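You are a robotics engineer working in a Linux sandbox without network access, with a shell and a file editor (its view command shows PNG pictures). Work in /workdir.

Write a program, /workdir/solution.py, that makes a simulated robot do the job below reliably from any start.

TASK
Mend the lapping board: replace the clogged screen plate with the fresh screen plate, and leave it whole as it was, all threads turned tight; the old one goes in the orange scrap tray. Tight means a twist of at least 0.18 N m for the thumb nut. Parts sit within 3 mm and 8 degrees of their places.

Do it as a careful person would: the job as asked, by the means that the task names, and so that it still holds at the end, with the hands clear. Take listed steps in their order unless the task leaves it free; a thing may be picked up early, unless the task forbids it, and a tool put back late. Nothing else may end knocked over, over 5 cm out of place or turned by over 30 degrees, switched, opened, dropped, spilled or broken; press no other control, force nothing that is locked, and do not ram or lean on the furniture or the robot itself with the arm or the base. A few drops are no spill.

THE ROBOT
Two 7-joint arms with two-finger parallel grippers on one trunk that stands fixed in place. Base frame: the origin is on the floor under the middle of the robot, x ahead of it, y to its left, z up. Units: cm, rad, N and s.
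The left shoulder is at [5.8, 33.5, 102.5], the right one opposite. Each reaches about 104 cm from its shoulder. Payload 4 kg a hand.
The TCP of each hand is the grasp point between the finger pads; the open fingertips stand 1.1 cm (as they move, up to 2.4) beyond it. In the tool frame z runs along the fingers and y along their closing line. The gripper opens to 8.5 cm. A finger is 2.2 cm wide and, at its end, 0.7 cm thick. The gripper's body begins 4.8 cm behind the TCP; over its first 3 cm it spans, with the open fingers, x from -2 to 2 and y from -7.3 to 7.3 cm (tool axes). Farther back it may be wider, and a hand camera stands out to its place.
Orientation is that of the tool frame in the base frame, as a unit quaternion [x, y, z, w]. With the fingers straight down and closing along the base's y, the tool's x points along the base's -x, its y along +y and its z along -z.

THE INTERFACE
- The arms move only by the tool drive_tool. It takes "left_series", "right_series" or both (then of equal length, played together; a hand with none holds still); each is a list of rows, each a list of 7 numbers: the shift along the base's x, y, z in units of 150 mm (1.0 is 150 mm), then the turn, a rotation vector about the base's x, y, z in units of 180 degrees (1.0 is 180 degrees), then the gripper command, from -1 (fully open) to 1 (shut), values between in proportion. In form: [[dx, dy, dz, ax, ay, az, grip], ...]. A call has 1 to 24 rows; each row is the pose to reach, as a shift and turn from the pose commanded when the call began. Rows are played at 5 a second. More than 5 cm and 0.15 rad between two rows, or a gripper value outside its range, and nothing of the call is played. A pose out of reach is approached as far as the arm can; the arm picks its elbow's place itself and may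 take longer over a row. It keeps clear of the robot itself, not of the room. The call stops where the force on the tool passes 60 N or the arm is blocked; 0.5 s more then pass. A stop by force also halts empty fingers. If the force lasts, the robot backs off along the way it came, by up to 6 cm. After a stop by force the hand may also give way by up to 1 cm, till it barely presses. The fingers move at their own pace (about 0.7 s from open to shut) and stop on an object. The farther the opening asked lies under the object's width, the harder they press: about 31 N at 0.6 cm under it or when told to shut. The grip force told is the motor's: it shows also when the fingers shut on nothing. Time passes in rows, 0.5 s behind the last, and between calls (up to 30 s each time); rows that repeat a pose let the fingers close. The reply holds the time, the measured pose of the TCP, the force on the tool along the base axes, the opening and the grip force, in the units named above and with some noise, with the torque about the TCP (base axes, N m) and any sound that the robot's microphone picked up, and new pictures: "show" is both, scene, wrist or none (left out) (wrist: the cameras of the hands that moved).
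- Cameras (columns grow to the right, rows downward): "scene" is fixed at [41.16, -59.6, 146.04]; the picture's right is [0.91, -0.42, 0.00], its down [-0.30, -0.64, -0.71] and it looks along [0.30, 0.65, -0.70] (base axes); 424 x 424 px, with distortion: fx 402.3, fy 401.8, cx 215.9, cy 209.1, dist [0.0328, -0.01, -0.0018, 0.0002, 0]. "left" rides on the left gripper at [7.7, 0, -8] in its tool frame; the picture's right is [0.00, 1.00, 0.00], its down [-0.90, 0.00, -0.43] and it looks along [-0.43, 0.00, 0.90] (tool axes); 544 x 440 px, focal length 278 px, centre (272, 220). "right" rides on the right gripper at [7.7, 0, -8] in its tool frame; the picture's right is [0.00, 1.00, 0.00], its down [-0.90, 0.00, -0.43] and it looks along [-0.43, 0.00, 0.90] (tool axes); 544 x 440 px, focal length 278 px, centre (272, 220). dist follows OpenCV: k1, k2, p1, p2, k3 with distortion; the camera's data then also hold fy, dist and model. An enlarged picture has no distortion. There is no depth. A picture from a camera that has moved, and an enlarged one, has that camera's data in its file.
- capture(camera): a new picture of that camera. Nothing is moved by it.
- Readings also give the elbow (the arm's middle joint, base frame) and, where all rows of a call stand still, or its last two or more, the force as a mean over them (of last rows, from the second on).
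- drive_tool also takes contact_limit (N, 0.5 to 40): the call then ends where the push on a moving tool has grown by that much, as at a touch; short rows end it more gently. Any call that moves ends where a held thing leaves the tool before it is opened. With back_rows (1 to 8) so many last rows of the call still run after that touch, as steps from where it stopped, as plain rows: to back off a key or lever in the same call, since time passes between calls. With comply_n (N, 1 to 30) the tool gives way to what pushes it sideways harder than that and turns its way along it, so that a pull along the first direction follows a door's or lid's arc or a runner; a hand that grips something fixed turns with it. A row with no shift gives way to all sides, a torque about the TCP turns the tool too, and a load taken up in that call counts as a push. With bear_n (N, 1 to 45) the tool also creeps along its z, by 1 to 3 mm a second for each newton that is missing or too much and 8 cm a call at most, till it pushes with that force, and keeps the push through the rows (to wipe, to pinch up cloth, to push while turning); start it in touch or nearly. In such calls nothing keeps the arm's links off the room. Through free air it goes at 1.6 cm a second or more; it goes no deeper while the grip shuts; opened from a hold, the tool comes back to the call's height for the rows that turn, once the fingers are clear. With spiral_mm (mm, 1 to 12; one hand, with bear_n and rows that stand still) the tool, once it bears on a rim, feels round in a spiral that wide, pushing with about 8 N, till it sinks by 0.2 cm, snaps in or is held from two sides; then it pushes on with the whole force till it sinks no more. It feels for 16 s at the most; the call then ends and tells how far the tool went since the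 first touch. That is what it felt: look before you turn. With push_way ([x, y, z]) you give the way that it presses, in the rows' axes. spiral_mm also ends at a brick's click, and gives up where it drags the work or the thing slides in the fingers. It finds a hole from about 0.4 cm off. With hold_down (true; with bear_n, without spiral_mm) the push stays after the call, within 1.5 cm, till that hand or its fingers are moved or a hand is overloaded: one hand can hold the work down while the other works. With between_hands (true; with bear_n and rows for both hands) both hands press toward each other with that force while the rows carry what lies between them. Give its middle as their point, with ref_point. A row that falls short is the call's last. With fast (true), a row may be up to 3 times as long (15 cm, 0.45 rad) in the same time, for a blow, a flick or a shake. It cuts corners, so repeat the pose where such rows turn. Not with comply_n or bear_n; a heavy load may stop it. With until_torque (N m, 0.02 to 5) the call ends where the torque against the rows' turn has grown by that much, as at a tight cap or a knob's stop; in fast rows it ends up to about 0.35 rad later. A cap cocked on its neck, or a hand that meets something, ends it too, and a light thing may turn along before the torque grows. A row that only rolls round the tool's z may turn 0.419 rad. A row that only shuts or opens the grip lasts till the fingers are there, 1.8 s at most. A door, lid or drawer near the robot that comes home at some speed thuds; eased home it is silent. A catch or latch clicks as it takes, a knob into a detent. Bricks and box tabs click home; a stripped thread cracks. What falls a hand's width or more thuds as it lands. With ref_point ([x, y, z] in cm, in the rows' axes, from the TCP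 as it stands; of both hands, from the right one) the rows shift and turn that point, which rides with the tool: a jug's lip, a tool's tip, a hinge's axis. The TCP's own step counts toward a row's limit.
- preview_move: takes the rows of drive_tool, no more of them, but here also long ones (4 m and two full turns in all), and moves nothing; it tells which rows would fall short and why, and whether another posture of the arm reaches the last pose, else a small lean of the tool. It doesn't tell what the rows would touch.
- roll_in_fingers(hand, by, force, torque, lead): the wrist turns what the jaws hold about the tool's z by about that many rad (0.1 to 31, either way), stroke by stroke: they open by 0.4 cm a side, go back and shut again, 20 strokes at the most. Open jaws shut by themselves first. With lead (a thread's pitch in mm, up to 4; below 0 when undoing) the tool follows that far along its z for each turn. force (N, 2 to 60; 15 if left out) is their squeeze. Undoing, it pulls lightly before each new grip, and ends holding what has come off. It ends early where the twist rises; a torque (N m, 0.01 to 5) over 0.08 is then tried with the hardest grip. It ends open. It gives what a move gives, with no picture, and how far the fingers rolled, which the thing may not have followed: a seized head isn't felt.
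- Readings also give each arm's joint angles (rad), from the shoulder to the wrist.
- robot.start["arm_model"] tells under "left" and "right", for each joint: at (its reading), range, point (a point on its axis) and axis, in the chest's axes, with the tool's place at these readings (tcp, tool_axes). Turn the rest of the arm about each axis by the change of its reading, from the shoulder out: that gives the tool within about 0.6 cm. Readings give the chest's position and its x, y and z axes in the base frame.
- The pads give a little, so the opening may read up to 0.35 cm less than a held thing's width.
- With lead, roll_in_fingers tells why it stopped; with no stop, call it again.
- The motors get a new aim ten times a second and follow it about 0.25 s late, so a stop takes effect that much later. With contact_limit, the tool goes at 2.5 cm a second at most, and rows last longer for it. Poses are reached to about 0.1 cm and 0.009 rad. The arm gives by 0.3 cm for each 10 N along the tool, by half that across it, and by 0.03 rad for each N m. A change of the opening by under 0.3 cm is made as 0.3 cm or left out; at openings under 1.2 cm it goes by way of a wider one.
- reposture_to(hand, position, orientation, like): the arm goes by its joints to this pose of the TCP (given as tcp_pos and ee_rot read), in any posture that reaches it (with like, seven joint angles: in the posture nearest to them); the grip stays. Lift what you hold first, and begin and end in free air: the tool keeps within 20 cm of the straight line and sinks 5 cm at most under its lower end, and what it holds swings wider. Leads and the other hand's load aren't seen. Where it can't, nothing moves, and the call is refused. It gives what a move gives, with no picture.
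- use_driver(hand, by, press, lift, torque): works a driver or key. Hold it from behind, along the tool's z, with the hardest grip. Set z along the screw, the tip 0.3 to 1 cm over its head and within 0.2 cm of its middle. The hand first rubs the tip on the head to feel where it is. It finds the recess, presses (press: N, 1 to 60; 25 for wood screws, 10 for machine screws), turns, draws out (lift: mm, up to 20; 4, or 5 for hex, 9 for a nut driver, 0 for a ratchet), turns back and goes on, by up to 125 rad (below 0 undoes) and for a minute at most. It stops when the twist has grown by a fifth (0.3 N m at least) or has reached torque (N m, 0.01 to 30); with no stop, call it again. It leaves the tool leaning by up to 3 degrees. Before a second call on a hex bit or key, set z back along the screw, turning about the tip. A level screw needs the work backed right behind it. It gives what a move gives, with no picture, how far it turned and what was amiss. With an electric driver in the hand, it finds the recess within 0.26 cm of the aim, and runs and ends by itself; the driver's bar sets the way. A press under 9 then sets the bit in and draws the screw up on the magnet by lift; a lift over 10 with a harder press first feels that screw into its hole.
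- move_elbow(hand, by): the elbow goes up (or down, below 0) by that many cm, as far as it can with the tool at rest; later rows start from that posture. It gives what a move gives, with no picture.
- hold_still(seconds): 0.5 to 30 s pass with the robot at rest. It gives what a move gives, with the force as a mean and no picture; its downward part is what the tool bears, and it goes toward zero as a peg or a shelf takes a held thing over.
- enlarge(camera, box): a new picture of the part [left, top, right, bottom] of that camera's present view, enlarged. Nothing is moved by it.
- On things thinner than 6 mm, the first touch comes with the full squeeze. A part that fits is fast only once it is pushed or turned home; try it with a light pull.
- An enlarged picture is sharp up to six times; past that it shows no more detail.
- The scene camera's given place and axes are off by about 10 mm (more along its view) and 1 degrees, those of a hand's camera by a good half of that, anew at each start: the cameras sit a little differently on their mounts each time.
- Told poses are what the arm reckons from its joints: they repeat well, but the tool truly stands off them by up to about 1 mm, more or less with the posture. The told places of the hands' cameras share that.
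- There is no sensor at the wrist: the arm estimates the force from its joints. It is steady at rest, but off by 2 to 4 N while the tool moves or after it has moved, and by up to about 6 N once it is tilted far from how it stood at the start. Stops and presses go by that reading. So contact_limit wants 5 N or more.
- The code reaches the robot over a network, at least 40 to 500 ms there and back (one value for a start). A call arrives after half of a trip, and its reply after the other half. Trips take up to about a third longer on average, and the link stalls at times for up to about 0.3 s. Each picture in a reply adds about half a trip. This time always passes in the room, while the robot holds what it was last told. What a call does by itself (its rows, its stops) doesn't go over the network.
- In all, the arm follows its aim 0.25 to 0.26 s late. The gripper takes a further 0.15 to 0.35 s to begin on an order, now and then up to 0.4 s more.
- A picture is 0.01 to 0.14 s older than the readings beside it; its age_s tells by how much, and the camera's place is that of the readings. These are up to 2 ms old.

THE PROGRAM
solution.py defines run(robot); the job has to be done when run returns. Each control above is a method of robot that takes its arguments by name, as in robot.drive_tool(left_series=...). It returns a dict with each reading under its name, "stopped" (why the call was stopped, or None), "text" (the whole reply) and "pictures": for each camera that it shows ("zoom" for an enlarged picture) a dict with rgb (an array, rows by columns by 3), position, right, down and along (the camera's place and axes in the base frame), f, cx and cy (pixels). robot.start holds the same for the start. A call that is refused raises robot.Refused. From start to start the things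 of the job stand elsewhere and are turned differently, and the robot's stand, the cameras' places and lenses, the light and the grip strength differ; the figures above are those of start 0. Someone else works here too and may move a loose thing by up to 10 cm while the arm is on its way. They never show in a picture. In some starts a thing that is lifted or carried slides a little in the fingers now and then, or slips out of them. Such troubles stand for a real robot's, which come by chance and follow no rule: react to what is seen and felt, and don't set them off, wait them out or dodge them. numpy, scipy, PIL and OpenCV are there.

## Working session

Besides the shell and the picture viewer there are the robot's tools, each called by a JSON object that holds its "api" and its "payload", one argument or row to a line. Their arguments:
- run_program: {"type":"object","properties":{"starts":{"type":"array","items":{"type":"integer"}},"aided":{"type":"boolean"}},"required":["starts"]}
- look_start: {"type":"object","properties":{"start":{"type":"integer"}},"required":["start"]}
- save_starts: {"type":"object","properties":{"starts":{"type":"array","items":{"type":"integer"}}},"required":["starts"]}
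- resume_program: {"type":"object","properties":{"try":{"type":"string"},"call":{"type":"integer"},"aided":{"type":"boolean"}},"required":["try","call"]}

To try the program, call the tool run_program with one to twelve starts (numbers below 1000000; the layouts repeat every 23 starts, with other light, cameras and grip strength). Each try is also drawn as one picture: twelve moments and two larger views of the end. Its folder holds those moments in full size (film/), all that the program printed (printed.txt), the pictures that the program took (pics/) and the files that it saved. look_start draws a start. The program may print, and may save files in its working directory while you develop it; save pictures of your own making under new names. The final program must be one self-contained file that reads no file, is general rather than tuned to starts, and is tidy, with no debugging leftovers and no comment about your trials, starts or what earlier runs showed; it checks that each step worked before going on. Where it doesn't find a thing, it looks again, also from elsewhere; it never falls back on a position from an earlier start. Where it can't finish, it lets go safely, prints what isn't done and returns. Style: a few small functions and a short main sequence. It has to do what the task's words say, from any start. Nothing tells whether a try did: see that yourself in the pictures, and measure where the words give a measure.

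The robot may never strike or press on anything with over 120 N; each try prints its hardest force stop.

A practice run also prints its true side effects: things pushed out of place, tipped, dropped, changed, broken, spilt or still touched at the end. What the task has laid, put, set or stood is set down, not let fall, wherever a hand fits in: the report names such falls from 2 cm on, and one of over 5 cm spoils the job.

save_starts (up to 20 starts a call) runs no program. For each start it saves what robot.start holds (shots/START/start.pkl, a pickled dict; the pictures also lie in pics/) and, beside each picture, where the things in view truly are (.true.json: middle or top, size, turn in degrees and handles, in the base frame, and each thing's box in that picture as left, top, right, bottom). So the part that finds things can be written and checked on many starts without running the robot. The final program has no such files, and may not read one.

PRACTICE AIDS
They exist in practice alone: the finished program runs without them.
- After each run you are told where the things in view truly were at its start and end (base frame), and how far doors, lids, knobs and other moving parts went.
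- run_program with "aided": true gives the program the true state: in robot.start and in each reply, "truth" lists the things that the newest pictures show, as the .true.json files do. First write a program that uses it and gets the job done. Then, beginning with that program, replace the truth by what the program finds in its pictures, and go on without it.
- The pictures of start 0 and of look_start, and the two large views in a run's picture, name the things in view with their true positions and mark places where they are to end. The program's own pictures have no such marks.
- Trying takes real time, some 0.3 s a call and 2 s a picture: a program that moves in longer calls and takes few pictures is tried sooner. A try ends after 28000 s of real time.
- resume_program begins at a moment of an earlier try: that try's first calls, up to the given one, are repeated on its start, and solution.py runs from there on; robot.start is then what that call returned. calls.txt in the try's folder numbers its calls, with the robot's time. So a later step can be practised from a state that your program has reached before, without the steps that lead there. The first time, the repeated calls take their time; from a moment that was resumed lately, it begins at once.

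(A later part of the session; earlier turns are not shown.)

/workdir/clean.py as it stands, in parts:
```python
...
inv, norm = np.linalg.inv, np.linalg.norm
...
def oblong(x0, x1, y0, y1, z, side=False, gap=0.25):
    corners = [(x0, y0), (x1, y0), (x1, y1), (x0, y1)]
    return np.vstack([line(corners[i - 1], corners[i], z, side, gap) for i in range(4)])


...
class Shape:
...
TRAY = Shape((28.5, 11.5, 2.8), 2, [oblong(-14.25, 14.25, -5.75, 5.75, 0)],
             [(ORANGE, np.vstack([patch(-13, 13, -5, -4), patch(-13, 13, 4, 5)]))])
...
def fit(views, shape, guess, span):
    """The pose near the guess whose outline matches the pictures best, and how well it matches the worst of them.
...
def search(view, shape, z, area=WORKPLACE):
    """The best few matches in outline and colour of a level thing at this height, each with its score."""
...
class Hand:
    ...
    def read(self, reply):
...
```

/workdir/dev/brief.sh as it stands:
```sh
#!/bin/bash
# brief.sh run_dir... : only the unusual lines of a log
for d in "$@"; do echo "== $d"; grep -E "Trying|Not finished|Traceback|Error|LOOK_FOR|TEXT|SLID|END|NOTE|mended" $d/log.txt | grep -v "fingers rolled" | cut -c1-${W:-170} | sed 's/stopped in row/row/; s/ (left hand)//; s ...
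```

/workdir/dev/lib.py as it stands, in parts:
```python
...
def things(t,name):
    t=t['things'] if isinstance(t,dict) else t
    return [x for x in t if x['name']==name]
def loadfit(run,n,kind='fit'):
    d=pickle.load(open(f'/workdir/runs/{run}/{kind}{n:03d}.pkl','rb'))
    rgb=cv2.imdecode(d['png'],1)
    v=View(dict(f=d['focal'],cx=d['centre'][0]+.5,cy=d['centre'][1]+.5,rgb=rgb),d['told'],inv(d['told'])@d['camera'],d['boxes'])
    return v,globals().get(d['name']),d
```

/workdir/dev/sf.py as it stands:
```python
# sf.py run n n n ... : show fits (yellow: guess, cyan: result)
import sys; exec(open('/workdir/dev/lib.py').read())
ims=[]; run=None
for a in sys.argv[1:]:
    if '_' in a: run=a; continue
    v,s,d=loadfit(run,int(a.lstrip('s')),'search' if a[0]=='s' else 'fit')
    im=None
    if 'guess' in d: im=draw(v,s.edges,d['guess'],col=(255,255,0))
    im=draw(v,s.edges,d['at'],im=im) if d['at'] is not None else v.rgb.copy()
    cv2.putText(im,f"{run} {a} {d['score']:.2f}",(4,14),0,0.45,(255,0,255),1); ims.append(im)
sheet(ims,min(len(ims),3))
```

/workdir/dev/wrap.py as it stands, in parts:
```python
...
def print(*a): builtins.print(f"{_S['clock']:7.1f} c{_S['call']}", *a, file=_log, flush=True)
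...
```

```bash
cd /workdir; dev/brief.sh runs/021_start71; grep -vE "stroke|LET_GO|   ->|  ->" runs/021_start71/log.txt | cut -c1-165 | grep -vE "\* " | awk 'NR>40' | head -230
```

```text
== runs/021_start71
  676.6 c263 NOTE fault: drop clogged screen plate 6 (-5, -6)
  688.2 c268 Trying again: the clogged screen plate has left the fingers.
  689.7 c269 LOOK_FOR ['clogged screen plate']
  750.2 c294 SLID clogged screen plate hand-frame [0.01, 0.08, -0.26] [-0.0, -0.3, 0.1]
  772.0 c305 NOTE fault: belief shifted fresh screen plate (-5, 7, 0.5)
  783.1 c309 Trying again: the fresh screen plate was not where it was expected.
  783.1 c309 LOOK_FOR ['fresh screen plate']
  883.8 c360 NOTE fault: skipped screen clamp 2
  883.8 c360 NOTE fault: belief shifted guide fence (4, -8, 0.4)
  893.9 c364 Trying again: the guide fence was not where it was expected.
  893.9 c364 LOOK_FOR ['guide fence']
  971.7 c398 LOOK_FOR ['screen clamp']
 1088.2 c457 NOTE fault: skipped nylon collar 4
 1140.5 c484 LOOK_FOR ['nylon collar']
 1379.4 c565 NOTE fault: skipped nylon collar 6
 1581.0 c629 The board is mended.
 1587.7 c631 END cpu 58
  790.3 c313   fit28 FRESH_PLATE 0.82 [78.97, 38.94, 75.93] [161.6, 0.0, 0.0] d=[-0.21, 0.23, -1.07] [0.0, 0.0, 1.2] 
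  793.1 c315   fit31 FRESH_PLATE 0.82 [78.97, 38.94, 75.93] [161.6, 0.0, 0.0] d=[-0.04, 0.02, 0.0] [0.0, 0.0, -0.0] 
  793.1 c315   fit32 FRESH_PLATE 0.86 [78.92, 38.98, 75.93] [161.6, 0.0, 0.0] d=[0.02, -0.01, 0.0] [0.0, 0.0, 0.0] 
  793.1 c315   fit35 FRESH_PLATE 0.82 [78.96, 38.94, 75.94] [161.6, 0.1, -0.5] d=[-0.04, 0.01, 0.0] [0.0, 0.0, 0.0] 
  793.1 c315   fit36 FRESH_PLATE 0.85 [78.91, 38.98, 75.94] [161.6, 0.1, -0.5] d=[0.02, -0.01, 0.0] [0.0, 0.0, 0.0] 
  793.1 c315   fit39 FRESH_PLATE 0.82 [78.96, 38.93, 75.94] [161.6, 0.1, -0.8] d=[-0.04, 0.01, 0.0] [0.0, -0.0, 0.0] 
  793.1 c315   fit40 FRESH_PLATE 0.85 [78.91, 38.97, 75.94] [161.6, 0.1, -0.8] d=[0.02, -0.01, -0.0] [0.0, 0.0, 0.0] 
  793.1 c315   fit43 FRESH_PLATE 0.82 [78.96, 38.94, 75.94] [161.6, 0.1, -0.3] d=[-0.04, 0.02, -0.0] [0.0, 0.0, 0.0] 
  793.1 c315   fit44 FRESH_PLATE 0.86 [78.91, 38.98, 75.94] [161.6, 0.1, -0.3] d=[0.02, -0.01, 0.0] [0.0, 0.0, 0.0] 
  793.1 c315 MOUNT ['fresh screen plate']
  793.1 c315   plan fresh screen plate left [-0.82, 0.0, 1.1] [0.0, 11.5, 0.0] 0.0s
  800.6 c317   fit45 FRESH_PLATE 0.84 [78.96, 38.96, 75.93] [161.6, 0.0, 0.0] d=[-0.02, 0.0, 0.0] [0.0, 0.0, -0.0] 
  814.4 c323 TAKE ['fresh screen plate', '[1.03, 0.0, -0.84] [0.0, -11.5, 0.0]']
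  814.4 c324   fit46 FRESH_PLATE 0.77 [79.03, 38.97, 76.03] [161.6, 0.2, 0.1] d=[-0.06, -0.04, 0.11] [-0.0, 0.0, -0.1] 
  823.1 c327   fit47 BOARD 0.88 [72.12, 12.77, 75.2] [-107.8, 0.0, 0.0] d=[0.01, -0.01, 0.0] [0.0, 0.0, -0.1] 
  827.9 c329   fit48 FRESH_PLATE 0.85 [72.05, 12.69, 83.9] [-108.2, 0.2, -0.2] d=[0.05, -0.03, 0.09] [-0.0, 0.3, -0.1] 
  840.0 c334    stop left [72.43, 13.6, 77.87] F [-0.5, 0.8, 0.3] w 5.6 stopped in row 20 (left hand): contact
  845.0 c338   fit49 BOARD 0.92 [72.15, 12.8, 75.2] [-107.8, 0.0, 0.0] d=[-0.04, 0.02, 0.0] [0.0, 0.0, 0.0] 
  845.0 c339   fit50 FRESH_PLATE 0.91 [72.2, 12.83, 77.0] [-108.2, 0.0, 0.0] d=[-0.04, 0.04, 0.0] [0.0, 0.0, -0.4] 
  845.0 c339 MOUNT ['screen clamp']
  845.0 c339   plan screen clamp left [-0.46, 0.0, 1.44] [180.0, 11.5, 0.0] 0.0s
  850.2 c341   fit51 CLAMP 0.76 [77.04, 30.97, 75.2] [-14.9, 0.0, 0.0] d=[0.01, 0.0, 0.0] [0.0, 0.0, 0.1] 
  859.8 c344 TAKE ['screen clamp', '[-0.17, 0.0, -1.46] [-180.0, 11.5, 0.0]']
  859.8 c345   fit52 CLAMP 0.76 [76.91, 30.99, 75.01] [-14.8, 0.1, -0.1] d=[-0.13, 0.02, -0.19] [-0.0, 0.1, 0.1] 
  867.6 c348   fit53 BOARD 0.80 [72.07, 12.63, 75.2] [-107.8, 0.0, 0.0] d=[0.18, -0.02, 0.0] [0.0, 0.0, -0.0] 
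  867.6 c349   fit54 STUD 0.79 [75.17, 22.31, 81.0] [-17.8, 0.0, 0.0] d=[-0.01, 0.15, 0.0] [0.0, 0.0, 0.0] 
  867.6 c350   fit55 FRESH_PLATE 0.85 [72.17, 12.82, 77.0] [-108.2, 0.0, 0.0] d=[-0.2, 0.03, 0.0] [0.0, 0.0, -0.4] 
  871.4 c352   fit56 CLAMP 0.73 [75.04, 22.39, 83.22] [-18.0, 0.7, 0.0] d=[-0.15, 0.02, -0.22] [-0.0, 0.6, -0.1] 
  877.9 c354    stop left [74.76, 22.44, 79.6] F [-0.3, 0.9, 1.0] w 2.8 stopped in row 16 (left hand): contact
  883.8 c359   fit57 BOARD 0.64 [72.17, 12.63, 75.2] [-107.8, 0.0, 0.0] d=[0.13, 0.11, 0.0] [0.0, 0.0, 0.0] 
  883.8 c360   fit58 CLAMP 0.92 [75.26, 22.35, 78.2] [-17.9, 0.0, 0.0] d=[-0.02, 0.2, 0.0] [0.0, 0.0, -0.1] 
  883.8 c360 NOTE fault: skipped screen clamp 2
  883.8 c360 NOTE fault: belief shifted guide fence (4, -8, 0.4)
  883.8 c360 MOUNT ['guide fence']
  883.8 c360   plan guide fence right [-1.66, 2.2, 0.99] [0.0, 34.4, 0.0] 0.0s
  893.9 c364   fit59 FENCE 0.20 [63.64, 8.99, 75.82] [-102.3, -4.4, 13.3] d=[1.16, 1.18, -0.0] [-0.0, -0.0, -4.4] 
  893.9 c364 Trying again: the guide fence was not where it was expected.
  893.9 c364 LOOK_FOR ['guide fence']
  903.2 c368   search5 FENCE z=76.4 [(0.48, [58.8, 18.2]), (0.17, [61.1, 13.0]), (0.17, [69.5, -12.8]), (0.15, [64.6, 18.2])] 1.2s
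  903.2 c368   search6 FENCE z=79.0 [(0.33, [59.7, 18.5]), (0.18, [68.3, -13.7]), (0.16, [62.0, 13.3]), (0.14, [72.9, 12.2]), (0.13, [65.7, 19.7])] 1.1s
  908.4 c370   fit60 FENCE 0.50 [57.74, 18.04, 74.19] [-121.8, 0.0, 0.0] d=[0.72, -0.83, -2.21] [0.0, 0.0, 0.1] 
  911.2 c372   fit63 FENCE 0.44 [58.05, 18.42, 74.52] [-121.8, 0.0, 0.0] d=[-0.02, 0.02, 0.0] [0.0, 0.0, 0.0] 
  911.2 c372   fit64 FENCE 0.43 [57.95, 18.44, 74.52] [-121.7, 0.0, 0.0] d=[0.01, -0.07, 0.0] [0.0, 0.0, 0.1] 
  911.2 c372   fit67 FENCE 0.78 [58.52, 18.38, 75.44] [-121.9, 0.4, 14.5] d=[0.01, 0.02, 0.0] [0.0, 0.0, -0.0] 
  911.2 c372   fit68 FENCE 0.74 [58.51, 18.41, 75.43] [-121.8, 0.3, 14.5] d=[-0.0, -0.01, 0.0] [-0.0, 0.0, 0.0] 
  911.2 c372   fit71 FENCE 0.38 [59.18, 17.91, 74.92] [-121.7, -0.4, -12.5] d=[-0.02, 0.1, -0.0] [0.0, -0.0, -0.2] 
  911.2 c372   fit72 FENCE 0.34 [59.09, 17.95, 74.95] [-121.6, -0.4, -12.5] d=[0.0, 0.0, -0.0] [0.0, 0.0, -0.0] 
  911.2 c372   fit75 FENCE 0.78 [58.53, 18.39, 75.44] [-121.9, 0.3, 14.5] d=[0.01, 0.02, -0.0] [-0.0, 0.0, -0.0] 
  911.2 c372   fit76 FENCE 0.74 [58.51, 18.41, 75.43] [-121.8, 0.3, 14.5] d=[-0.0, -0.01, 0.0] [-0.0, 0.0, 0.0] 
  911.2 c372 MOUNT ['guide fence']
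  911.2 c372   plan guide fence right [-1.16, 2.2, 0.99] [0.0, 34.4, 0.0] 0.0s
  927.4 c376   fit77 FENCE 0.72 [58.52, 18.4, 75.43] [-121.9, 0.4, 14.5] d=[-0.01, 0.0, -0.0] [-0.0, 0.0, -0.0] 
  941.1 c382 TAKE ['guide fence', '[1.48, -2.2, -0.15] [0.0, -34.4, 0.0]']
  941.1 c383   fit78 FENCE 0.76 [58.57, 18.45, 75.91] [-122.3, -0.6, 0.0] d=[-0.05, 0.0, -0.07] [0.0, -1.2, -0.1] 
  950.4 c386   fit79 BOARD 0.78 [72.29, 12.76, 75.2] [-107.7, 0.0, 0.0] d=[-0.16, 0.08, 0.0] [0.0, 0.0, 0.1] 
  950.4 c387   fit80 CLAMP 0.75 [75.3, 22.41, 78.2] [-17.9, 0.0, 0.0] d=[-0.06, 0.1, 0.0] [0.0, 0.0, -0.2] 
  950.4 c388   fit81 CLAMP 0.39 [68.96, 3.63, 78.2] [-18.1, 0.0, 0.0] d=[-0.4, 0.29, 0.0] [0.0, 0.0, -0.4] 
  950.4 c388 PARK ['guide fence']
  953.5 c389   spot guide fence [59.0, 18.0, 75.9] [-120.0, 0.0, 0.0]
  957.3 c391   fit82 FENCE 0.82 [59.13, 18.04, 84.01] [-119.7, -1.1, 0.0] d=[-0.06, 0.01, -0.15] [0.0, -1.0, 0.2] 
  966.6 c394    stop right [61.52, 17.94, 76.98] F [0.5, 2.3, 1.2] w 1.2 stopped in row 23 (right hand): contact
  971.7 c398   fit83 FENCE 0.70 [58.69, 18.23, 75.46] [-120.6, 0.1, 14.0] d=[0.03, 0.01, 0.0] [0.0, -0.0, -0.6] 
  971.7 c398 LOOK_FOR ['screen clamp']
  981.7 c402   search7 CLAMP z=75.7 [(0.74, [53.0, 0.9]), (0.59, [68.4, 3.3]), (0.53, [59.8, -14.6]), (0.53, [79.8, -14.7])] 0.5s
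  981.7 c402   search8 CLAMP z=78.2 [(0.62, [68.7, 3.3]), (0.61, [54.7, 1.0]), (0.56, [60.9, -12.9]), (0.53, [78.9, -13.1]), (0.52, [75.2, 22.3])] 0.5s
  985.9 c404   fit84 CLAMP 0.89 [52.49, 0.92, 75.04] [0.1, 0.0, 0.0] d=[-0.51, 0.02, -0.66] [0.0, 0.0, 0.1] 
  988.4 c406   fit87 CLAMP 0.78 [52.48, 0.92, 75.17] [0.1, 0.0, 0.0] d=[-0.03, -0.01, 0.0] [0.0, 0.0, -0.0] 
  988.4 c406   fit88 CLAMP 0.72 [52.53, 0.93, 75.17] [0.2, 0.0, 0.0] d=[0.01, 0.01, 0.0] [0.0, 0.0, 0.0] 
  988.4 c406   fit91 CLAMP 0.77 [52.48, 0.92, 75.18] [0.1, -0.1, -1.0] d=[-0.03, -0.01, 0.0] [0.0, 0.0, -0.0] 
  988.4 c406   fit92 CLAMP 0.72 [52.51, 0.93, 75.18] [0.1, -0.1, -1.0] d=[-0.0, 0.0, -0.0] [0.0, 0.0, 0.0] 
  988.4 c406   fit95 CLAMP 0.78 [52.48, 0.92, 75.19] [0.0, -0.7, -1.1] d=[-0.02, -0.01, -0.0] [0.0, 0.0, 0.0] 
  988.4 c406   fit96 CLAMP 0.70 [52.5, 0.93, 75.19] [0.0, -0.7, -1.1] d=[-0.0, 0.0, -0.0] [0.0, 0.0, -0.0] 
  988.4 c406   fit99 CLAMP 0.77 [52.48, 0.92, 75.18] [0.1, 0.0, -1.0] d=[-0.03, -0.01, 0.0] [0.0, -0.0, -0.0] 
  988.4 c406   fit100 CLAMP 0.73 [52.53, 0.93, 75.18] [0.2, 0.0, -1.0] d=[0.02, 0.0, -0.0] [0.0, -0.0, 0.0] 
  988.4 c406 MOUNT ['screen clamp']
  988.4 c406   plan screen clamp left [-0.46, 0.0, 1.44] [180.0, 11.5, 0.0] 0.0s
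  995.5 c408   fit101 CLAMP 0.80 [52.52, 0.97, 75.17] [0.2, 0.0, 0.0] d=[0.0, 0.04, 0.0] [0.0, 0.0, 0.0] 
 1008.5 c413 TAKE ['screen clamp', '[-0.17, 0.0, -1.51] [-180.0, 11.5, 0.0]']
 1008.5 c414   fit102 CLAMP 0.73 [52.44, 1.07, 75.08] [1.0, 0.4, 0.1] d=[-0.08, 0.03, -0.09] [-0.0, 0.3, 0.7] | true [52.5, 1.0, 74.6] yaw -89.0 tilt 180
 1016.2 c417   fit103 BOARD 0.80 [72.19, 12.93, 75.2] [-107.8, 0.0, 0.0] d=[-0.12, -0.15, 0.0] [0.0, 0.0, -0.2] | true [72.2, 12.8, 77.5] yaw -108.0 tilt 0
 1016.2 c418   fit104 STUD 0.80 [69.08, 3.3, 81.0] [-17.8, 0.0, 0.0] d=[-0.01, -0.12, 0.0] [0.0, 0.0, 0.0] 
 1016.2 c419   fit105 FRESH_PLATE 0.84 [72.18, 12.85, 77.0] [-108.2, 0.0, 0.0] d=[0.08, 0.02, 0.0] [0.0, 0.0, -0.3] | true [72.2, 12.8, 76.6] yaw 72.0 tilt 0
 1020.0 c421   fit106 CLAMP 0.76 [69.01, 3.33, 83.49] [-17.4, 0.4, 0.3] d=[-0.06, 0.03, -0.04] [-0.0, 0.3, 0.4] | true [69.0, 3.3, 82.9] yaw -107.0 tilt 180
 1030.8 c426    stop left [68.65, 3.46, 79.63] F [-0.6, 0.4, 1.2] w 2.8 stopped in row 16 (left hand): contact
 1036.7 c431   fit107 BOARD 0.82 [72.16, 12.96, 75.2] [-107.7, 0.0, 0.0] d=[-0.14, -0.02, 0.0] [0.0, 0.0, 0.1] | true [72.2, 12.8, 77.5] yaw -108.0 tilt 0
 1036.7 c432   fit108 CLAMP 0.74 [69.03, 3.26, 78.2] [-16.9, 0.0, 0.0] d=[-0.03, -0.19, 0.0] [0.0, 0.0, 0.8] | true [69.1, 3.2, 77.6] yaw -107.0 tilt 180
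 1036.7 c432 MOUNT ['guide fence']
 1036.7 c432   plan guide fence right [-1.16, 2.2, 0.99] [0.0, 34.4, 0.0] 0.0s
 1047.9 c436   fit109 FENCE 0.67 [58.68, 18.25, 75.46] [-120.4, 0.1, 14.0] d=[-0.01, -0.01, 0.0] [-0.0, 0.0, 0.2] | true [58.8, 18.1, 74.6] yaw -121.0 tilt 12
 1061.2 c442 TAKE ['guide fence', '[1.42, -2.2, -0.12] [0.0, -34.4, 0.0]']
 1061.2 c443   fit110 FENCE 0.77 [58.56, 18.3, 75.95] [-120.3, -0.4, 0.1] d=[0.02, 0.01, -0.03] [-0.0, -0.5, 0.1] | true [58.5, 18.3, 75.0] yaw -121.0 tilt 0
 1070.8 c446   fit111 BOARD 0.70 [72.27, 12.76, 75.2] [-107.7, 0.0, 0.0] d=[0.16, 0.16, 0.0] [0.0, 0.0, 0.0] | true [72.2, 12.8, 77.5] yaw -108.0 tilt 0
 1070.8 c447   fit112 CLAMP 0.75 [75.25, 22.35, 78.2] [-17.9, 0.0, 0.0] d=[-0.08, 0.04, 0.0] [0.0, 0.0, -0.2] | true [75.3, 22.3, 77.6] yaw -108.0 tilt 0
 1070.8 c448   fit113 CLAMP 0.60 [69.09, 3.24, 78.2] [-17.0, 0.0, 0.0] d=[-0.14, -0.04, 0.0] [0.0, 0.0, 0.7] | true [69.1, 3.2, 77.6] yaw -107.0 tilt 180
 1076.9 c450   fit114 FENCE 0.77 [72.3, 12.74, 84.19] [-107.5, -0.4, -0.3] d=[0.02, 0.01, -0.09] [0.0, -0.3, 0.2] | true [72.2, 12.7, 83.3] yaw -108.0 tilt 0
 1083.1 c452    stop right [74.69, 13.15, 79.95] F [0.5, 1.7, -0.4] w 1.2 stopped in row 15 (right hand): contact
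 1088.2 c456   fit115 BOARD 0.82 [72.14, 12.77, 75.2] [-107.7, 0.0, 0.0] d=[0.03, -0.13, 0.0] [0.0, 0.0, -0.0] | true [72.2, 12.8, 77.5] yaw -108.0 tilt 0
 1088.2 c457   fit116 FENCE 0.68 [72.23, 12.67, 79.0] [-107.6, 0.0, 0.0] d=[0.07, 0.11, 0.0] [0.0, 0.0, 0.2] | true [72.2, 12.7, 78.0] yaw -108.0 tilt 0
 1088.2 c457 NOTE fault: skipped nylon collar 4
 1088.2 c457 MOUNT ['thumb nut']
 1088.2 c457   plan thumb nut left [0.46, 0.0, 1.14] [0.0, 11.5, 0.0] 0.1s
 1097.9 c461   fit117 NUT 0.75 [71.04, 31.51, 75.5] [157.4, 0.0, 0.0] d=[0.0, -0.03, 0.0] [0.0, 0.0, -0.0] | true [71.0, 31.5, 74.7] yaw 52.0 tilt 0
 1111.8 c467 TAKE ['thumb nut', '[-0.2, 0.0, -1.24] [0.0, -11.5, 0.0]']
 1111.8 c468   fit118 NUT 0.64 [71.02, 31.56, 75.5] [157.0, -0.5, 0.1] d=[0.03, -0.02, -0.0] [0.0, -0.4, -0.0] | true [71.1, 31.5, 74.8] yaw 52.0 tilt 0
 1119.5 c471   fit119 BOARD 0.71 [72.18, 12.82, 75.2] [-107.7, 0.0, 0.0] d=[-0.06, 0.02, 0.0] [0.0, 0.0, 0.0] | true [72.2, 12.8, 77.5] yaw -108.0 tilt 0
 1119.5 c472   fit120 STUD 0.77 [75.21, 22.35, 81.0] [-17.7, 0.0, 0.0] d=[-0.02, 0.0, 0.0] [0.0, 0.0, -0.0] 
 1119.5 c473   fit121 COLLAR 0.24 [75.25, 22.32, 79.8] [-17.7, 0.0, 0.0] d=[0.03, -0.02, 0.0] [0.0, 0.0, -0.0] | true [64.6, 34.5, 74.4] yaw -112.0 tilt 0
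 1119.5 c473 PARK ['thumb nut']
 1122.7 c474   spot thumb nut [70.5, 32.0, 75.5] [127.5, 0.0, 0.0]
 1124.5 c476   fit122 NUT 0.65 [70.49, 32.05, 83.76] [157.9, 0.2, 0.2] d=[0.02, -0.01, 0.01] [0.0, 0.2, 0.0] | true [70.5, 32.0, 83.0] yaw 53.0 tilt 0
 1135.4 c480    stop left [70.13, 32.21, 76.66] F [-0.8, 1.6, 0.5] w 2.8 stopped in row 23 (left hand): contact
 1140.5 c484   fit123 NUT 0.74 [70.53, 32.05, 75.5] [157.4, 0.0, 0.0] d=[0.02, -0.01, 0.0] [0.0, 0.0, -0.0] | true [70.6, 32.0, 74.7] yaw 52.0 tilt 0
 1140.5 c484 LOOK_FOR ['nylon collar']
 1143.5 c486   search9 COLLAR z=75.3 [(0.8, [64.8, 34.2]), (0.73, [70.6, 32.1])] 0.1s
 1143.5 c486   search10 COLLAR z=79.8 [(0.81, [71.6, 30.5]), (0.65, [67.0, 32.3])] 0.1s
 1146.8 c488   fit124 COLLAR 0.92 [64.56, 34.53, 74.53] [0.0, 0.0, 0.0] d=[-0.24, 0.29, -0.77] [0.0, 0.0, 0.0] | true [64.6, 34.5, 74.4] yaw -112.0 tilt 0
 1149.5 c490   fit127 COLLAR 0.84 [64.57, 34.53, 74.71] [0.0, 0.0, 0.0] d=[-0.01, -0.0, 0.0] [0.0, 0.0, 0.0] | true [64.6, 34.5, 74.4] yaw -112.0 tilt 0
 1149.5 c490   fit128 COLLAR 0.76 [64.57, 34.53, 74.71] [0.0, 0.0, 0.0] d=[0.0, 0.0, 0.0] [0.0, 0.0, 0.0] | true [64.6, 34.5, 74.4] yaw -112.0 tilt 0
 1149.5 c490   fit131 COLLAR 0.84 [64.57, 34.53, 74.71] [-0.1, -0.2, 0.5] d=[-0.01, -0.0, 0.0] [-0.0, -0.0, 0.0] | true [64.6, 34.5, 74.4] yaw -112.0 tilt 0
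 1149.5 c490   fit132 COLLAR 0.77 [64.57, 34.53, 74.71] [-0.1, -0.2, 0.5] d=[0.0, 0.0, 0.0] [-0.0, -0.0, 0.0] | true [64.6, 34.5, 74.4] yaw -112.0 tilt 0
 1149.5 c490   fit135 COLLAR 0.84 [64.57, 34.53, 74.71] [-0.5, -0.2, 0.4] d=[-0.01, -0.0, 0.0] [-0.0, 0.0, 0.0] | true [64.6, 34.5, 74.4] yaw -112.0 tilt 0
 1149.5 c490   fit136 COLLAR 0.77 [64.57, 34.53, 74.71] [-0.5, -0.2, 0.4] d=[0.0, 0.0, 0.0] [-0.0, 0.0, 0.0] | true [64.6, 34.5, 74.4] yaw -112.0 tilt 0
 1149.5 c490   fit139 COLLAR 0.84 [64.57, 34.53, 74.71] [-0.1, -0.3, 0.5] d=[-0.01, -0.0, 0.0] [0.0, 0.0, 0.0] | true [64.6, 34.5, 74.4] yaw -112.0 tilt 0
 1149.5 c490   fit140 COLLAR 0.77 [64.57, 34.53, 74.71] [-0.1, -0.3, 0.5] d=[0.0, 0.0, -0.0] [0.0, 0.0, 0.0] | true [64.6, 34.5, 74.4] yaw -112.0 tilt 0
 1149.5 c490 TIGHTEN ['thumb nut']
 1149.5 c490 MOUNT ['nylon collar']
 1149.5 c490   plan nylon collar left [-0.41, 0.23, 1.94] [150.0, 11.5, 0.0] 0.1s
 1158.1 c492   fit141 COLLAR 0.78 [64.57, 34.5, 74.71] [0.0, 0.0, 0.0] d=[0.0, -0.03, 0.0] [0.0, 0.0, 0.0] | true [64.6, 34.5, 74.4] yaw -112.0 tilt 0
 1167.2 c495 TAKE ['nylon collar', '[-0.05, -0.0, -2.0] [-149.5, 9.9, 5.8]']
 1167.2 c496   fit142 COLLAR 0.67 [64.56, 34.56, 74.71] [-0.1, 0.9, -0.0] d=[-0.03, 0.04, -0.0] [0.0, 0.9, -0.0] | true [64.6, 34.5, 74.4] yaw -112.0 tilt 0
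 1175.2 c499   fit143 BOARD 0.70 [72.18, 12.75, 75.2] [-107.7, 0.0, 0.0] d=[0.07, 0.04, 0.0] [0.0, 0.0, 0.0] | true [72.2, 12.8, 77.5] yaw -108.0 tilt 0
 1175.2 c500   fit144 STUD 0.75 [75.2, 22.3, 81.0] [-17.7, 0.0, 0.0] d=[-0.02, 0.02, 0.0] [0.0, 0.0, -0.0] 
 1175.2 c501   fit145 FENCE 0.79 [72.26, 12.7, 79.0] [-107.6, 0.0, 0.0] d=[0.02, 0.1, 0.0] [0.0, 0.0, 0.1] | true [72.2, 12.7, 78.0] yaw -108.0 tilt 0
 1178.8 c503   fit146 COLLAR 0.70 [75.09, 22.4, 82.99] [12.0, -1.9, 0.3] d=[-0.05, 0.04, -0.02] [-0.0, -2.0, -0.0] | true [75.2, 22.4, 82.8] yaw -100.0 tilt 0
 1188.8 c508    stop left [74.79, 22.39, 81.67] F [-1.3, 0.6, 0.7] w 2.07 stopped in row 11 (left hand): contact
 1193.6 c512   fit147 BOARD 0.69 [72.18, 12.8, 75.2] [-107.8, 0.0, 0.0] d=[-0.03, 0.01, 0.0] [0.0, 0.0, -0.0] | true [72.2, 12.8, 77.5] yaw -108.0 tilt 0
 1193.6 c513   fit148 COLLAR 0.71 [75.22, 22.29, 79.8] [-17.8, 0.0, 0.0] d=[0.01, -0.04, 0.0] [0.0, 0.0, 0.0] | true [75.2, 22.2, 79.4] yaw -100.0 tilt 0
 1193.6 c513 MOUNT ['thumb nut']
 1193.6 c513   plan thumb nut left [0.46, 0.0, 1.14] [0.0, 11.5, 0.0] 0.1s
 1197.0 c515   fit149 NUT 0.72 [70.56, 32.04, 75.5] [157.4, 0.0, 0.0] d=[-0.03, -0.01, 0.0] [0.0, 0.0, -0.0] | true [70.6, 32.0, 74.7] yaw 52.0 tilt 0
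 1211.3 c521 TAKE ['thumb nut', '[-0.16, 0.0, -1.23] [0.0, -11.5, 0.0]']
 1211.3 c522   fit150 NUT 0.66 [70.53, 32.05, 75.49] [157.0, -0.4, 0.1] d=[0.03, -0.02, -0.01] [-0.0, -0.2, -0.0] | true [70.6, 32.0, 74.8] yaw 52.0 tilt 0
 1219.1 c525   fit151 BOARD 0.67 [72.14, 12.74, 75.2] [-107.9, 0.0, 0.0] d=[0.07, -0.02, 0.0] [0.0, 0.0, -0.1] | true [72.2, 12.8, 77.5] yaw -108.0 tilt 0
 1219.1 c526   fit152 STUD 0.75 [75.19, 22.28, 81.0] [-17.9, 0.0, 0.0] d=[-0.02, 0.02, 0.0] [0.0, 0.0, -0.0] 
 1219.1 c527   fit153 COLLAR 0.74 [75.2, 22.22, 79.8] [-17.9, 0.0, 0.0] d=[0.01, -0.04, 0.0] [0.0, 0.0, -0.0] | true [75.2, 22.2, 79.4] yaw -100.0 tilt 0
 1222.8 c529   fit154 NUT 0.64 [75.14, 22.34, 83.72] [162.6, 0.1, -0.1] d=[0.02, -0.02, -0.01] [-0.0, 0.2, 0.0] | true [75.2, 22.3, 83.0] yaw 58.0 tilt 0
 1232.0 c534    stop left [74.81, 22.44, 83.06] F [-0.8, 0.8, 1.4] w 2.8 stopped in row 6 (left hand): contact
 1237.0 c538   fit155 BOARD 0.72 [72.12, 12.79, 75.2] [-107.8, 0.0, 0.0] d=[-0.02, -0.01, 0.0] [0.0, 0.0, 0.0] | true [72.2, 12.8, 77.5] yaw -108.0 tilt 0
 1237.0 c539   fit156 NUT 0.69 [75.17, 22.32, 81.94] [-17.8, 0.0, 0.0] d=[-0.02, 0.01, 0.64] [0.0, 0.0, -0.0] | true [75.2, 22.3, 81.1] yaw 57.0 tilt 0
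 1237.0 c539 TIGHTEN ['thumb nut']
 1240.5 c541   fit157 BOARD 0.77 [72.17, 12.8, 75.2] [-107.7, 0.0, 0.0] d=[-0.02, 0.04, 0.0] [0.0, 0.0, 0.2] | true [72.2, 12.8, 77.5] yaw -108.0 tilt 0
 1240.5 c542   fit158 NUT 0.73 [75.2, 22.33, 81.88] [-17.7, 0.0, 0.0] d=[-0.01, 0.01, 0.58] [0.0, 0.0, -0.0] | true [75.2, 22.3, 81.1] yaw 57.0 tilt 0
 1364.1 c560    stop left [75.14, 22.3, 82.21] F [0.0, 0.7, -1.0] w 4.2 the twist at the wrist rose to the torque asked for
 1376.2 c561    stop left [75.14, 22.31, 82.22] F [-0.7, 0.7, 0.8] w 4.2 the twist at the wrist rose to the torque asked for
 1379.4 c564   fit159 BOARD 0.77 [72.13, 12.78, 75.2] [-107.7, 0.0, 0.0] d=[0.02, -0.04, 0.0] [0.0, 0.0, -0.0] | true [72.2, 12.8, 77.5] yaw -108.0 tilt 0
 1379.4 c565   fit160 NUT 0.66 [75.17, 22.32, 81.28] [-17.7, 0.0, 0.0] d=[-0.01, 0.01, -0.02] [0.0, 0.0, -0.0] | true [75.2, 22.3, 80.5] yaw 37.0 tilt 0
 1379.4 c565 NOTE fault: skipped nylon collar 6
 1379.4 c565 MOUNT ['thumb nut']
 1379.4 c565   plan thumb nut left [0.0, 0.0, 0.97] [0.0, 0.0, 0.0] 0.1s
 1383.5 c567   fit161 NUT 0.79 [58.4, 0.07, 75.5] [165.2, 0.0, 0.0] d=[0.22, -0.02, 0.0] [0.0, 0.0, -0.0] | true [58.4, 0.0, 74.7] yaw 57.0 tilt 0
 1397.4 c573 TAKE ['thumb nut', '[0.04, 0.0, -1.04] [0.0, 0.0, 0.0]']
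 1397.4 c574   fit162 NUT 0.65 [58.37, 0.17, 75.48] [165.2, 0.5, 0.0] d=[0.04, -0.02, -0.02] [0.0, 0.5, 0.0] | true [58.4, 0.1, 74.8] yaw 58.0 tilt 0
 1405.2 c577   fit163 BOARD 0.79 [72.2, 12.94, 75.2] [-107.8, 0.0, 0.0] d=[-0.17, 0.02, 0.0] [0.0, 0.0, -0.0] | true [72.2, 12.8, 77.5] yaw -108.0 tilt 0
 1405.2 c578   fit164 STUD 0.79 [69.1, 3.3, 81.0] [-17.8, 0.0, 0.0] d=[-0.01, -0.13, 0.0] [0.0, 0.0, -0.0] 
 1408.4 c580   fit165 NUT 0.67 [69.04, 3.26, 83.71] [162.3, 0.8, -0.0] d=[0.01, -0.02, 0.01] [-0.0, 0.7, 0.0] | true [69.1, 3.3, 83.0] yaw 55.0 tilt 0
 1417.4 c585    stop left [69.09, 3.26, 82.9] F [0.2, 0.2, 0.9] w 2.8 stopped in row 7 (left hand): contact
 1422.1 c589   fit166 BOARD 0.77 [72.16, 12.81, 75.2] [-107.9, 0.0, 0.0] d=[0.0, 0.01, 0.0] [0.0, 0.0, -0.1] | true [72.2, 12.8, 77.5] yaw -108.0 tilt 0
 1422.1 c590   fit167 NUT 0.69 [69.07, 3.31, 81.89] [-17.9, 0.0, 0.0] d=[-0.02, 0.01, 0.59] [0.0, 0.0, -0.0] | true [69.1, 3.3, 81.1] yaw 55.0 tilt 0
 1422.1 c590 TIGHTEN ['thumb nut']
 1425.3 c592   fit168 BOARD 0.78 [72.14, 12.81, 75.2] [-107.9, 0.0, 0.0] d=[0.01, -0.01, 0.0] [0.0, 0.0, -0.0] | true [72.2, 12.8, 77.5] yaw -108.0 tilt 0
 1425.3 c593   fit169 NUT 0.70 [69.07, 3.3, 81.84] [-17.9, 0.0, 0.0] d=[0.0, 0.01, 0.54] [0.0, 0.0, 0.0] | true [69.1, 3.3, 81.1] yaw 55.0 tilt 0
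 1541.1 c611    stop left [69.06, 3.28, 82.17] F [-0.4, -0.5, 1.7] w 4.2 the twist at the wrist rose to the torque asked for
 1553.5 c612    stop left [69.04, 3.24, 82.18] F [-0.5, 0.2, 0.3] w 4.23 the twist at the wrist rose to the torque asked for
 1559.0 c615   fit170 BOARD 0.77 [72.14, 12.81, 75.2] [-107.8, 0.0, 0.0] d=[-0.0, -0.01, 0.0] [0.0, 0.0, 0.1] | true [72.2, 12.8, 77.5] yaw -108.0 tilt 0
 1559.0 c616   fit171 NUT 0.65 [69.08, 3.3, 81.3] [-17.8, 0.0, 0.0] d=[-0.01, 0.0, -0.0] [0.0, 0.0, 0.0] | true [69.1, 3.3, 80.5] yaw 54.0 tilt 0
 1559.0 c616 STRAY_PART []
 1562.7 c618   search11 CLAMP z=75.7 [] 0.4s
 1562.7 c618   search12 CLAMP z=78.2 [(0.54, [74.7, 22.3])] 0.4s
 1565.5 c620   search13 COLLAR z=75.3 [] 0.0s
 1565.5 c620   search14 COLLAR z=79.8 [] 0.0s
 1568.7 c622   search15 CLAMP z=75.7 [] 0.4s
 1568.7 c622   search16 CLAMP z=78.2 [(0.5, [68.6, 3.3])] 0.4s
 1571.5 c624   search17 COLLAR z=75.3 [] 0.1s
 1571.5 c624   search18 COLLAR z=79.8 [(0.45, [57.4, 7.1])] 0.1s
 1571.5 c624 SCRAP ['clogged screen plate']
 1581.0 c628   fit172 TRAY 0.50 [69.8, -15.06, 76.8] [0.2, 0.0, 0.0] d=[-0.03, 0.28, 0.0] [0.0, 0.0, 0.1] | true [69.5, -15.0, 75.4] yaw -90.0 tilt 0
 1581.0 c629   fit173 OLD_PLATE 0.73 [69.7, -14.93, 75.2] [0.1, 0.0, 0.0] d=[-0.05, 0.0, 0.0] [0.0, 0.0, 0.1] | true [69.7, -14.9, 74.8] yaw 180.0 tilt 0
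 1581.0 c629 The board is mended.
 1587.7 c631 joints left [-0.4, 0.16, -1.16, 0.36, -1.0, 0.56, -2.61] [0.9, 1.34, 1.09, 1.87, 1.1, 1.62, 2.66]
 1587.7 c631 joints right [-0.31, 0.15, -0.57, 0.56, -0.81, 0.17, -1.72] [1.33, 1.29, 1.0, 1.93, 0.26, 1.52, 1.52]
 1587.7 c631 END cpu 58
```

```bash
cd /workdir; grep -H " TRAY 0" runs/0{17,18,19,20,21}*/log.txt | cut -c1-120; python3 dev/sf.py 021_start71 172 113 81
```

```text
runs/017_start71/log.txt:   21.7 c10   search5 TRAY 0.67 [69.57, -14.67, 76.8] [0.0, 0.0, 0.0] 0.8s
runs/017_start71/log.txt:   21.7 c10   search6 TRAY 0.10 [70.28, 12.76, 76.8] [67.7, 0.0, 0.0] 0.8s
runs/017_start71/log.txt:   21.7 c10   search7 TRAY 0.42 [69.21, -14.32, 76.8] [0.0, 0.0, 0.0] 0.8s
runs/017_start71/log.txt:   21.7 c10   search8 TRAY 0.37 [68.5, -13.61, 76.8] [0.0, 0.0, 0.0] 0.8s
runs/017_start73/log.txt:   20.2 c10   search5 TRAY 0.68 [69.93, -19.66, 76.8] [0.0, 0.0, 0.0] 0.7s
runs/017_start73/log.txt:   20.2 c10   search6 TRAY 0.07 [71.71, 12.04, 76.8] [80.2, 0.0, 0.0] 0.7s
runs/017_start73/log.txt:   20.2 c10   search7 TRAY 0.45 [69.57, -19.66, 76.8] [0.0, 0.0, 0.0] 0.7s
runs/017_start73/log.txt:   20.2 c10   search8 TRAY 0.23 [68.86, -18.95, 76.8] [175.5, 0.0, 0.0] 0.7s
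runs/017_start73/log.txt:  602.8 c245   fit52 TRAY 0.60 [69.46, -20.21, 76.8] [-0.3, 0.0, 0.0] d=[-0.47, -0.54, 0.0] [0.
runs/017_start73/log.txt:  620.7 c255   fit55 TRAY 0.64 [69.63, -19.87, 76.8] [0.3, 0.0, 0.0] d=[0.17, 0.34, 0.0] [0.0, 
runs/017_start75/log.txt:   19.9 c10   search5 TRAY 0.69 [69.93, -14.67, 76.8] [0.0, 0.0, 0.0] 0.7s
runs/017_start75/log.txt:   19.9 c10   search6 TRAY 0.06 [58.53, 8.13, 76.8] [75.2, 0.0, 0.0] 0.8s
runs/017_start75/log.txt:   19.9 c10   search7 TRAY 0.42 [69.21, -14.32, 76.8] [0.0, 0.0, 0.0] 0.8s
runs/017_start75/log.txt:   19.9 c10   search8 TRAY 0.35 [68.5, -13.61, 76.8] [0.0, 0.0, 0.0] 0.8s
runs/017_start75/log.txt:  569.9 c234   fit49 TRAY 0.72 [69.13, -15.09, 76.8] [-0.2, 0.0, 0.0] d=[-0.8, -0.41, 0.0] [0.0
runs/017_start75/log.txt:  591.2 c247   fit52 TRAY 0.93 [69.79, -15.09, 76.8] [-0.2, 0.0, 0.0] d=[0.67, 0.0, 0.0] [0.0, 
runs/017_start79/log.txt:   22.1 c10   search5 TRAY 0.55 [74.2, -29.64, 76.8] [0.0, 0.0, 0.0] 0.7s
runs/017_start79/log.txt:   22.1 c10   search6 TRAY 0.04 [61.02, 24.16, 76.8] [90.2, 0.0, 0.0] 0.7s
runs/017_start79/log.txt:   22.1 c10   search7 TRAY 0.36 [73.84, -29.28, 76.8] [0.0, 0.0, 0.0] 0.7s
runs/017_start79/log.txt:   22.1 c10   search8 TRAY 0.10 [68.14, -5.06, 76.8] [75.2, 0.0, 0.0] 0.8s
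runs/017_start79/log.txt:  662.3 c246   fit52 TRAY 0.62 [74.75, -30.13, 76.8] [-0.2, 0.0, 0.0] d=[0.55, -0.49, 0.0] [0.0
runs/017_start79/log.txt:  686.7 c259   fit55 TRAY 0.73 [74.84, -30.0, 76.8] [-0.3, 0.0, 0.0] d=[0.08, 0.13, 0.0] [0.0, 
runs/017_start82/log.txt:   19.2 c10   search5 TRAY 0.69 [70.64, -10.4, 76.8] [0.0, 0.0, 0.0] 0.8s
runs/017_start82/log.txt:   19.2 c10   search6 TRAY 0.08 [64.23, -7.55, 76.8] [0.0, 0.0, 0.0] 0.7s
runs/017_start82/log.txt:   19.2 c10   search7 TRAY 0.42 [70.28, -10.04, 76.8] [0.0, 0.0, 0.0] 0.7s
runs/017_start82/log.txt:   19.2 c10   search8 TRAY 0.50 [69.57, -8.97, 76.8] [0.0, 0.0, 0.0] 0.7s
runs/017_start82/log.txt:  600.4 c267   fit54 TRAY 0.61 [69.54, -9.79, 76.8] [-0.4, 0.0, 0.0] d=[-1.1, 0.61, 0.0] [0.0, 
runs/017_start82/log.txt:  617.1 c277   fit57 TRAY 0.89 [69.79, -10.02, 76.8] [0.0, 0.0, 0.0] d=[0.25, -0.23, 0.0] [0.0,
runs/017_start84/log.txt:   21.1 c10   search5 TRAY 0.51 [74.91, -15.74, 76.8] [0.0, 0.0, 0.0] 0.8s
runs/017_start84/log.txt:   21.1 c10   search6 TRAY 0.07 [65.29, 10.26, 76.8] [67.7, 0.0, 0.0] 0.7s
runs/017_start84/log.txt:   21.1 c10   search7 TRAY 0.30 [68.86, -15.39, 76.8] [0.0, 0.0, 0.0] 0.8s
runs/017_start84/log.txt:   21.1 c10   search8 TRAY 0.22 [74.91, -12.89, 76.8] [0.0, 0.0, 0.0] 0.8s
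runs/017_start84/log.txt:  595.5 c226   fit49 TRAY 0.68 [74.43, -15.04, 76.8] [-0.2, 0.0, 0.0] d=[-0.49, 0.71, 0.0] [0.0
runs/017_start84/log.txt:  617.0 c238   fit52 TRAY 0.80 [75.0, -15.04, 76.8] [0.0, 0.0, 0.0] d=[0.57, -0.01, 0.0] [0.0, 
runs/017_start85/log.txt:   19.2 c10   search5 TRAY 0.64 [69.57, -20.37, 76.8] [0.0, 0.0, 0.0] 0.8s
runs/017_start85/log.txt:   19.2 c10   search6 TRAY 0.05 [70.64, 7.77, 76.8] [77.7, 0.0, 0.0] 0.7s
runs/017_start85/log.txt:   19.2 c10   search7 TRAY 0.46 [69.21, -19.66, 76.8] [0.0, 0.0, 0.0] 0.8s
runs/017_start85/log.txt:   19.2 c10   search8 TRAY 0.23 [68.5, -18.95, 76.8] [175.5, 0.0, 0.0] 0.8s
runs/017_start85/log.txt:  589.3 c251   fit52 TRAY 0.80 [69.41, -20.23, 76.8] [-0.1, 0.0, 0.0] d=[-0.16, 0.14, 0.0] [0.0
runs/017_start85/log.txt:  609.3 c264   fit55 TRAY 0.95 [69.64, -20.08, 76.8] [-0.2, 0.0, 0.0] d=[0.23, 0.15, 0.0] [0.0,
runs/017_start86/log.txt:   19.4 c10   search5 TRAY 0.68 [69.57, -15.03, 76.8] [0.0, 0.0, 0.0] 0.8s
runs/017_start86/log.txt:   19.4 c10   search6 TRAY 0.05 [69.21, 8.84, 76.8] [77.7, 0.0, 0.0] 0.8s
runs/017_start86/log.txt:   19.4 c10   search7 TRAY 0.41 [69.21, -14.67, 76.8] [0.0, 0.0, 0.0] 0.7s
runs/017_start86/log.txt:   19.4 c10   search8 TRAY 0.34 [69.21, -13.25, 76.8] [0.0, 0.0, 0.0] 0.8s
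runs/017_start86/log.txt:  573.2 c236   fit52 TRAY 0.69 [69.59, -15.67, 76.8] [2.1, 0.0, 0.0] d=[0.02, -0.63, 0.0] [0.0,
runs/017_start86/log.txt:  592.4 c248   fit55 TRAY 0.84 [69.75, -15.83, 76.8] [1.2, 0.0, 0.0] d=[0.16, -0.17, 0.0] [0.0,
runs/017_start88/log.txt:   19.4 c10   search5 TRAY 0.69 [69.21, -20.37, 76.8] [0.0, 0.0, 0.0] 0.8s
runs/017_start88/log.txt:   19.4 c10   search6 TRAY 0.05 [63.87, 41.61, 76.8] [0.0, 0.0, 0.0] 0.7s
runs/017_start88/log.txt:   19.4 c10   search7 TRAY 0.47 [68.86, -19.66, 76.8] [0.0, 0.0, 0.0] 0.8s
runs/017_start88/log.txt:   19.4 c10   search8 TRAY 0.21 [63.87, -18.95, 76.8] [175.5, 0.0, 0.0] 0.8s
runs/017_start88/log.txt:  551.1 c233   fit49 TRAY 0.53 [69.18, -20.23, 76.8] [-1.6, 0.0, 0.0] d=[-0.03, 0.15, 0.0] [0.0
runs/017_start88/log.txt:  570.4 c245   fit52 TRAY 0.52 [69.89, -19.85, 76.8] [-1.0, 0.0, 0.0] d=[0.7, 0.4, 0.0] [0.0, 0
runs/017_start90/log.txt:   23.0 c10   search5 TRAY 0.64 [68.86, -19.66, 76.8] [0.0, 0.0, 0.0] 0.8s
runs/017_start90/log.txt:   23.0 c10   search6 TRAY 0.06 [67.43, 10.98, 76.8] [85.2, 0.0, 0.0] 0.8s
runs/017_start90/log.txt:   23.0 c10   search7 TRAY 0.44 [68.5, -18.59, 76.8] [0.0, 0.0, 0.0] 0.8s
runs/017_start90/log.txt:   23.0 c10   search8 TRAY 0.23 [68.86, -17.52, 76.8] [175.5, 0.0, 0.0] 0.8s
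runs/017_start90/log.txt:  719.5 c250   fit52 TRAY 0.63 [69.29, -20.1, 76.8] [-0.4, 0.0, 0.0] d=[0.44, -0.44, 0.0] [0.0,
runs/017_start90/log.txt:  744.9 c263   fit55 TRAY 0.82 [69.85, -19.99, 76.8] [0.0, 0.0, 0.0] d=[0.56, 0.12, 0.0] [0.0, 
runs/021_start71/log.txt:  745.4 c292   fit23 TRAY 0.52 [69.76, -15.05, 76.8] [0.1, 0.0, 0.0] d=[0.19, -0.38, 0.0] [0.0,
runs/021_start71/log.txt:  772.0 c304   fit25 TRAY 0.71 [69.83, -15.34, 76.8] [0.1, 0.0, 0.0] d=[0.07, -0.29, 0.0] [0.0,
runs/021_start71/log.txt: 1581.0 c628   fit172 TRAY 0.50 [69.8, -15.06, 76.8] [0.2, 0.0, 0.0] d=[-0.03, 0.28, 0.0] [0.0,
```

View /workdir/m.png

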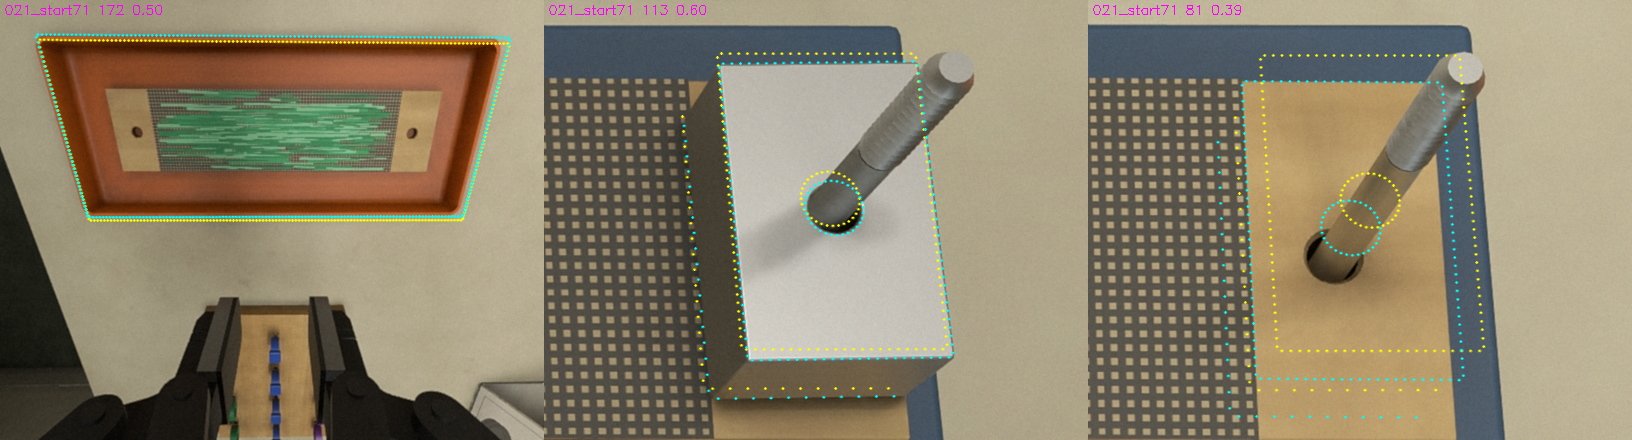

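```bash
cd /workdir && cat > /tmp/t.py <<'EOF'
exec(open('/workdir/dev/lib.py').read())
import re,os
cases=[]
for f in sorted(glob.glob('/workdir/runs/0[12][0-9]_start*/log.txt')):
    run=f.split('/')[-2]
    if run<'017': continue
    for l in open(f):
        m=re.search(r'fit(\d+) TRAY 0',l)
        if m:
            v,s,d=loadfit(run,int(m.group(1))); t=things(d['truth'] or [],'scrap tray'); cases.append((run,v,d,t[0] if t else None))
print(len(cases),[ (c[3]['size'],c[3]['foot_top_z']) for c in cases if c[3]][:3], set(tuple(c[3]['size']) for c in cases if c[3]))
for z in (76.8,76.6):
  for hx,hy in ((14.25,5.75),(14.1,5.6),(14.0,5.5),(13.9,5.5),(14.0,5.6),(13.9,5.4),(14.0,5.4)):
    sh=Shape((28.5,11.5,2.8),2,[oblong(-hx,hx,-hy,hy,0)])
    r=[];e=[]
    for run,v,d,t in cases:
        g=d['guess'].copy(); g[2,3]=z
        at,sc=fit([v],sh,g,(1.2,1.2,0,0,0,0.08)); r.append(sc)
        if t: e.append(norm(at[:2,3]-t['centre'][:2]))
    print(z,hx,hy,'score min %.2f mean %.2f'%(min(r),np.mean(r)),'err mean %.2f max %.2f'%(np.mean(e),max(e)))
EOF
python3 /tmp/t.py
```

```text
21 [([11.5, 28.5, 2.8], [74.0, 76.8]), ([11.5, 28.5, 2.8], [74.0, 76.8]), ([11.5, 28.5, 2.8], [74.0, 76.8])] {(11.5, 28.5, 2.8)}
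76.8 14.25 5.75 score min 0.50 mean 0.70 err mean 0.28 max 0.42
76.8 14.1 5.6 score min 0.49 mean 0.81 err mean 0.20 max 0.60
76.8 14.0 5.5 score min 0.50 mean 0.81 err mean 0.19 max 1.22
76.8 13.9 5.5 score min 0.68 mean 0.84 err mean 0.12 max 0.44
76.8 14.0 5.6 score min 0.57 mean 0.81 err mean 0.21 max 1.22
76.8 13.9 5.4 score min 0.62 mean 0.77 err mean 0.16 max 0.46
76.8 14.0 5.4 score min 0.61 mean 0.74 err mean 0.16 max 0.53
76.6 14.25 5.75 score min 0.49 mean 0.75 err mean 0.30 max 1.40
76.6 14.1 5.6 score min 0.63 mean 0.77 err mean 0.12 max 0.26
76.6 14.0 5.5 score min 0.68 mean 0.86 err mean 0.14 max 0.49
76.6 13.9 5.5 score min 0.72 mean 0.85 err mean 0.25 max 0.66
76.6 14.0 5.6 score min 0.59 mean 0.75 err mean 0.16 max 0.48
76.6 13.9 5.4 score min 0.54 mean 0.67 err mean 0.28 max 0.54
76.6 14.0 5.4 score min 0.54 mean 0.69 err mean 0.20 max 0.33
```

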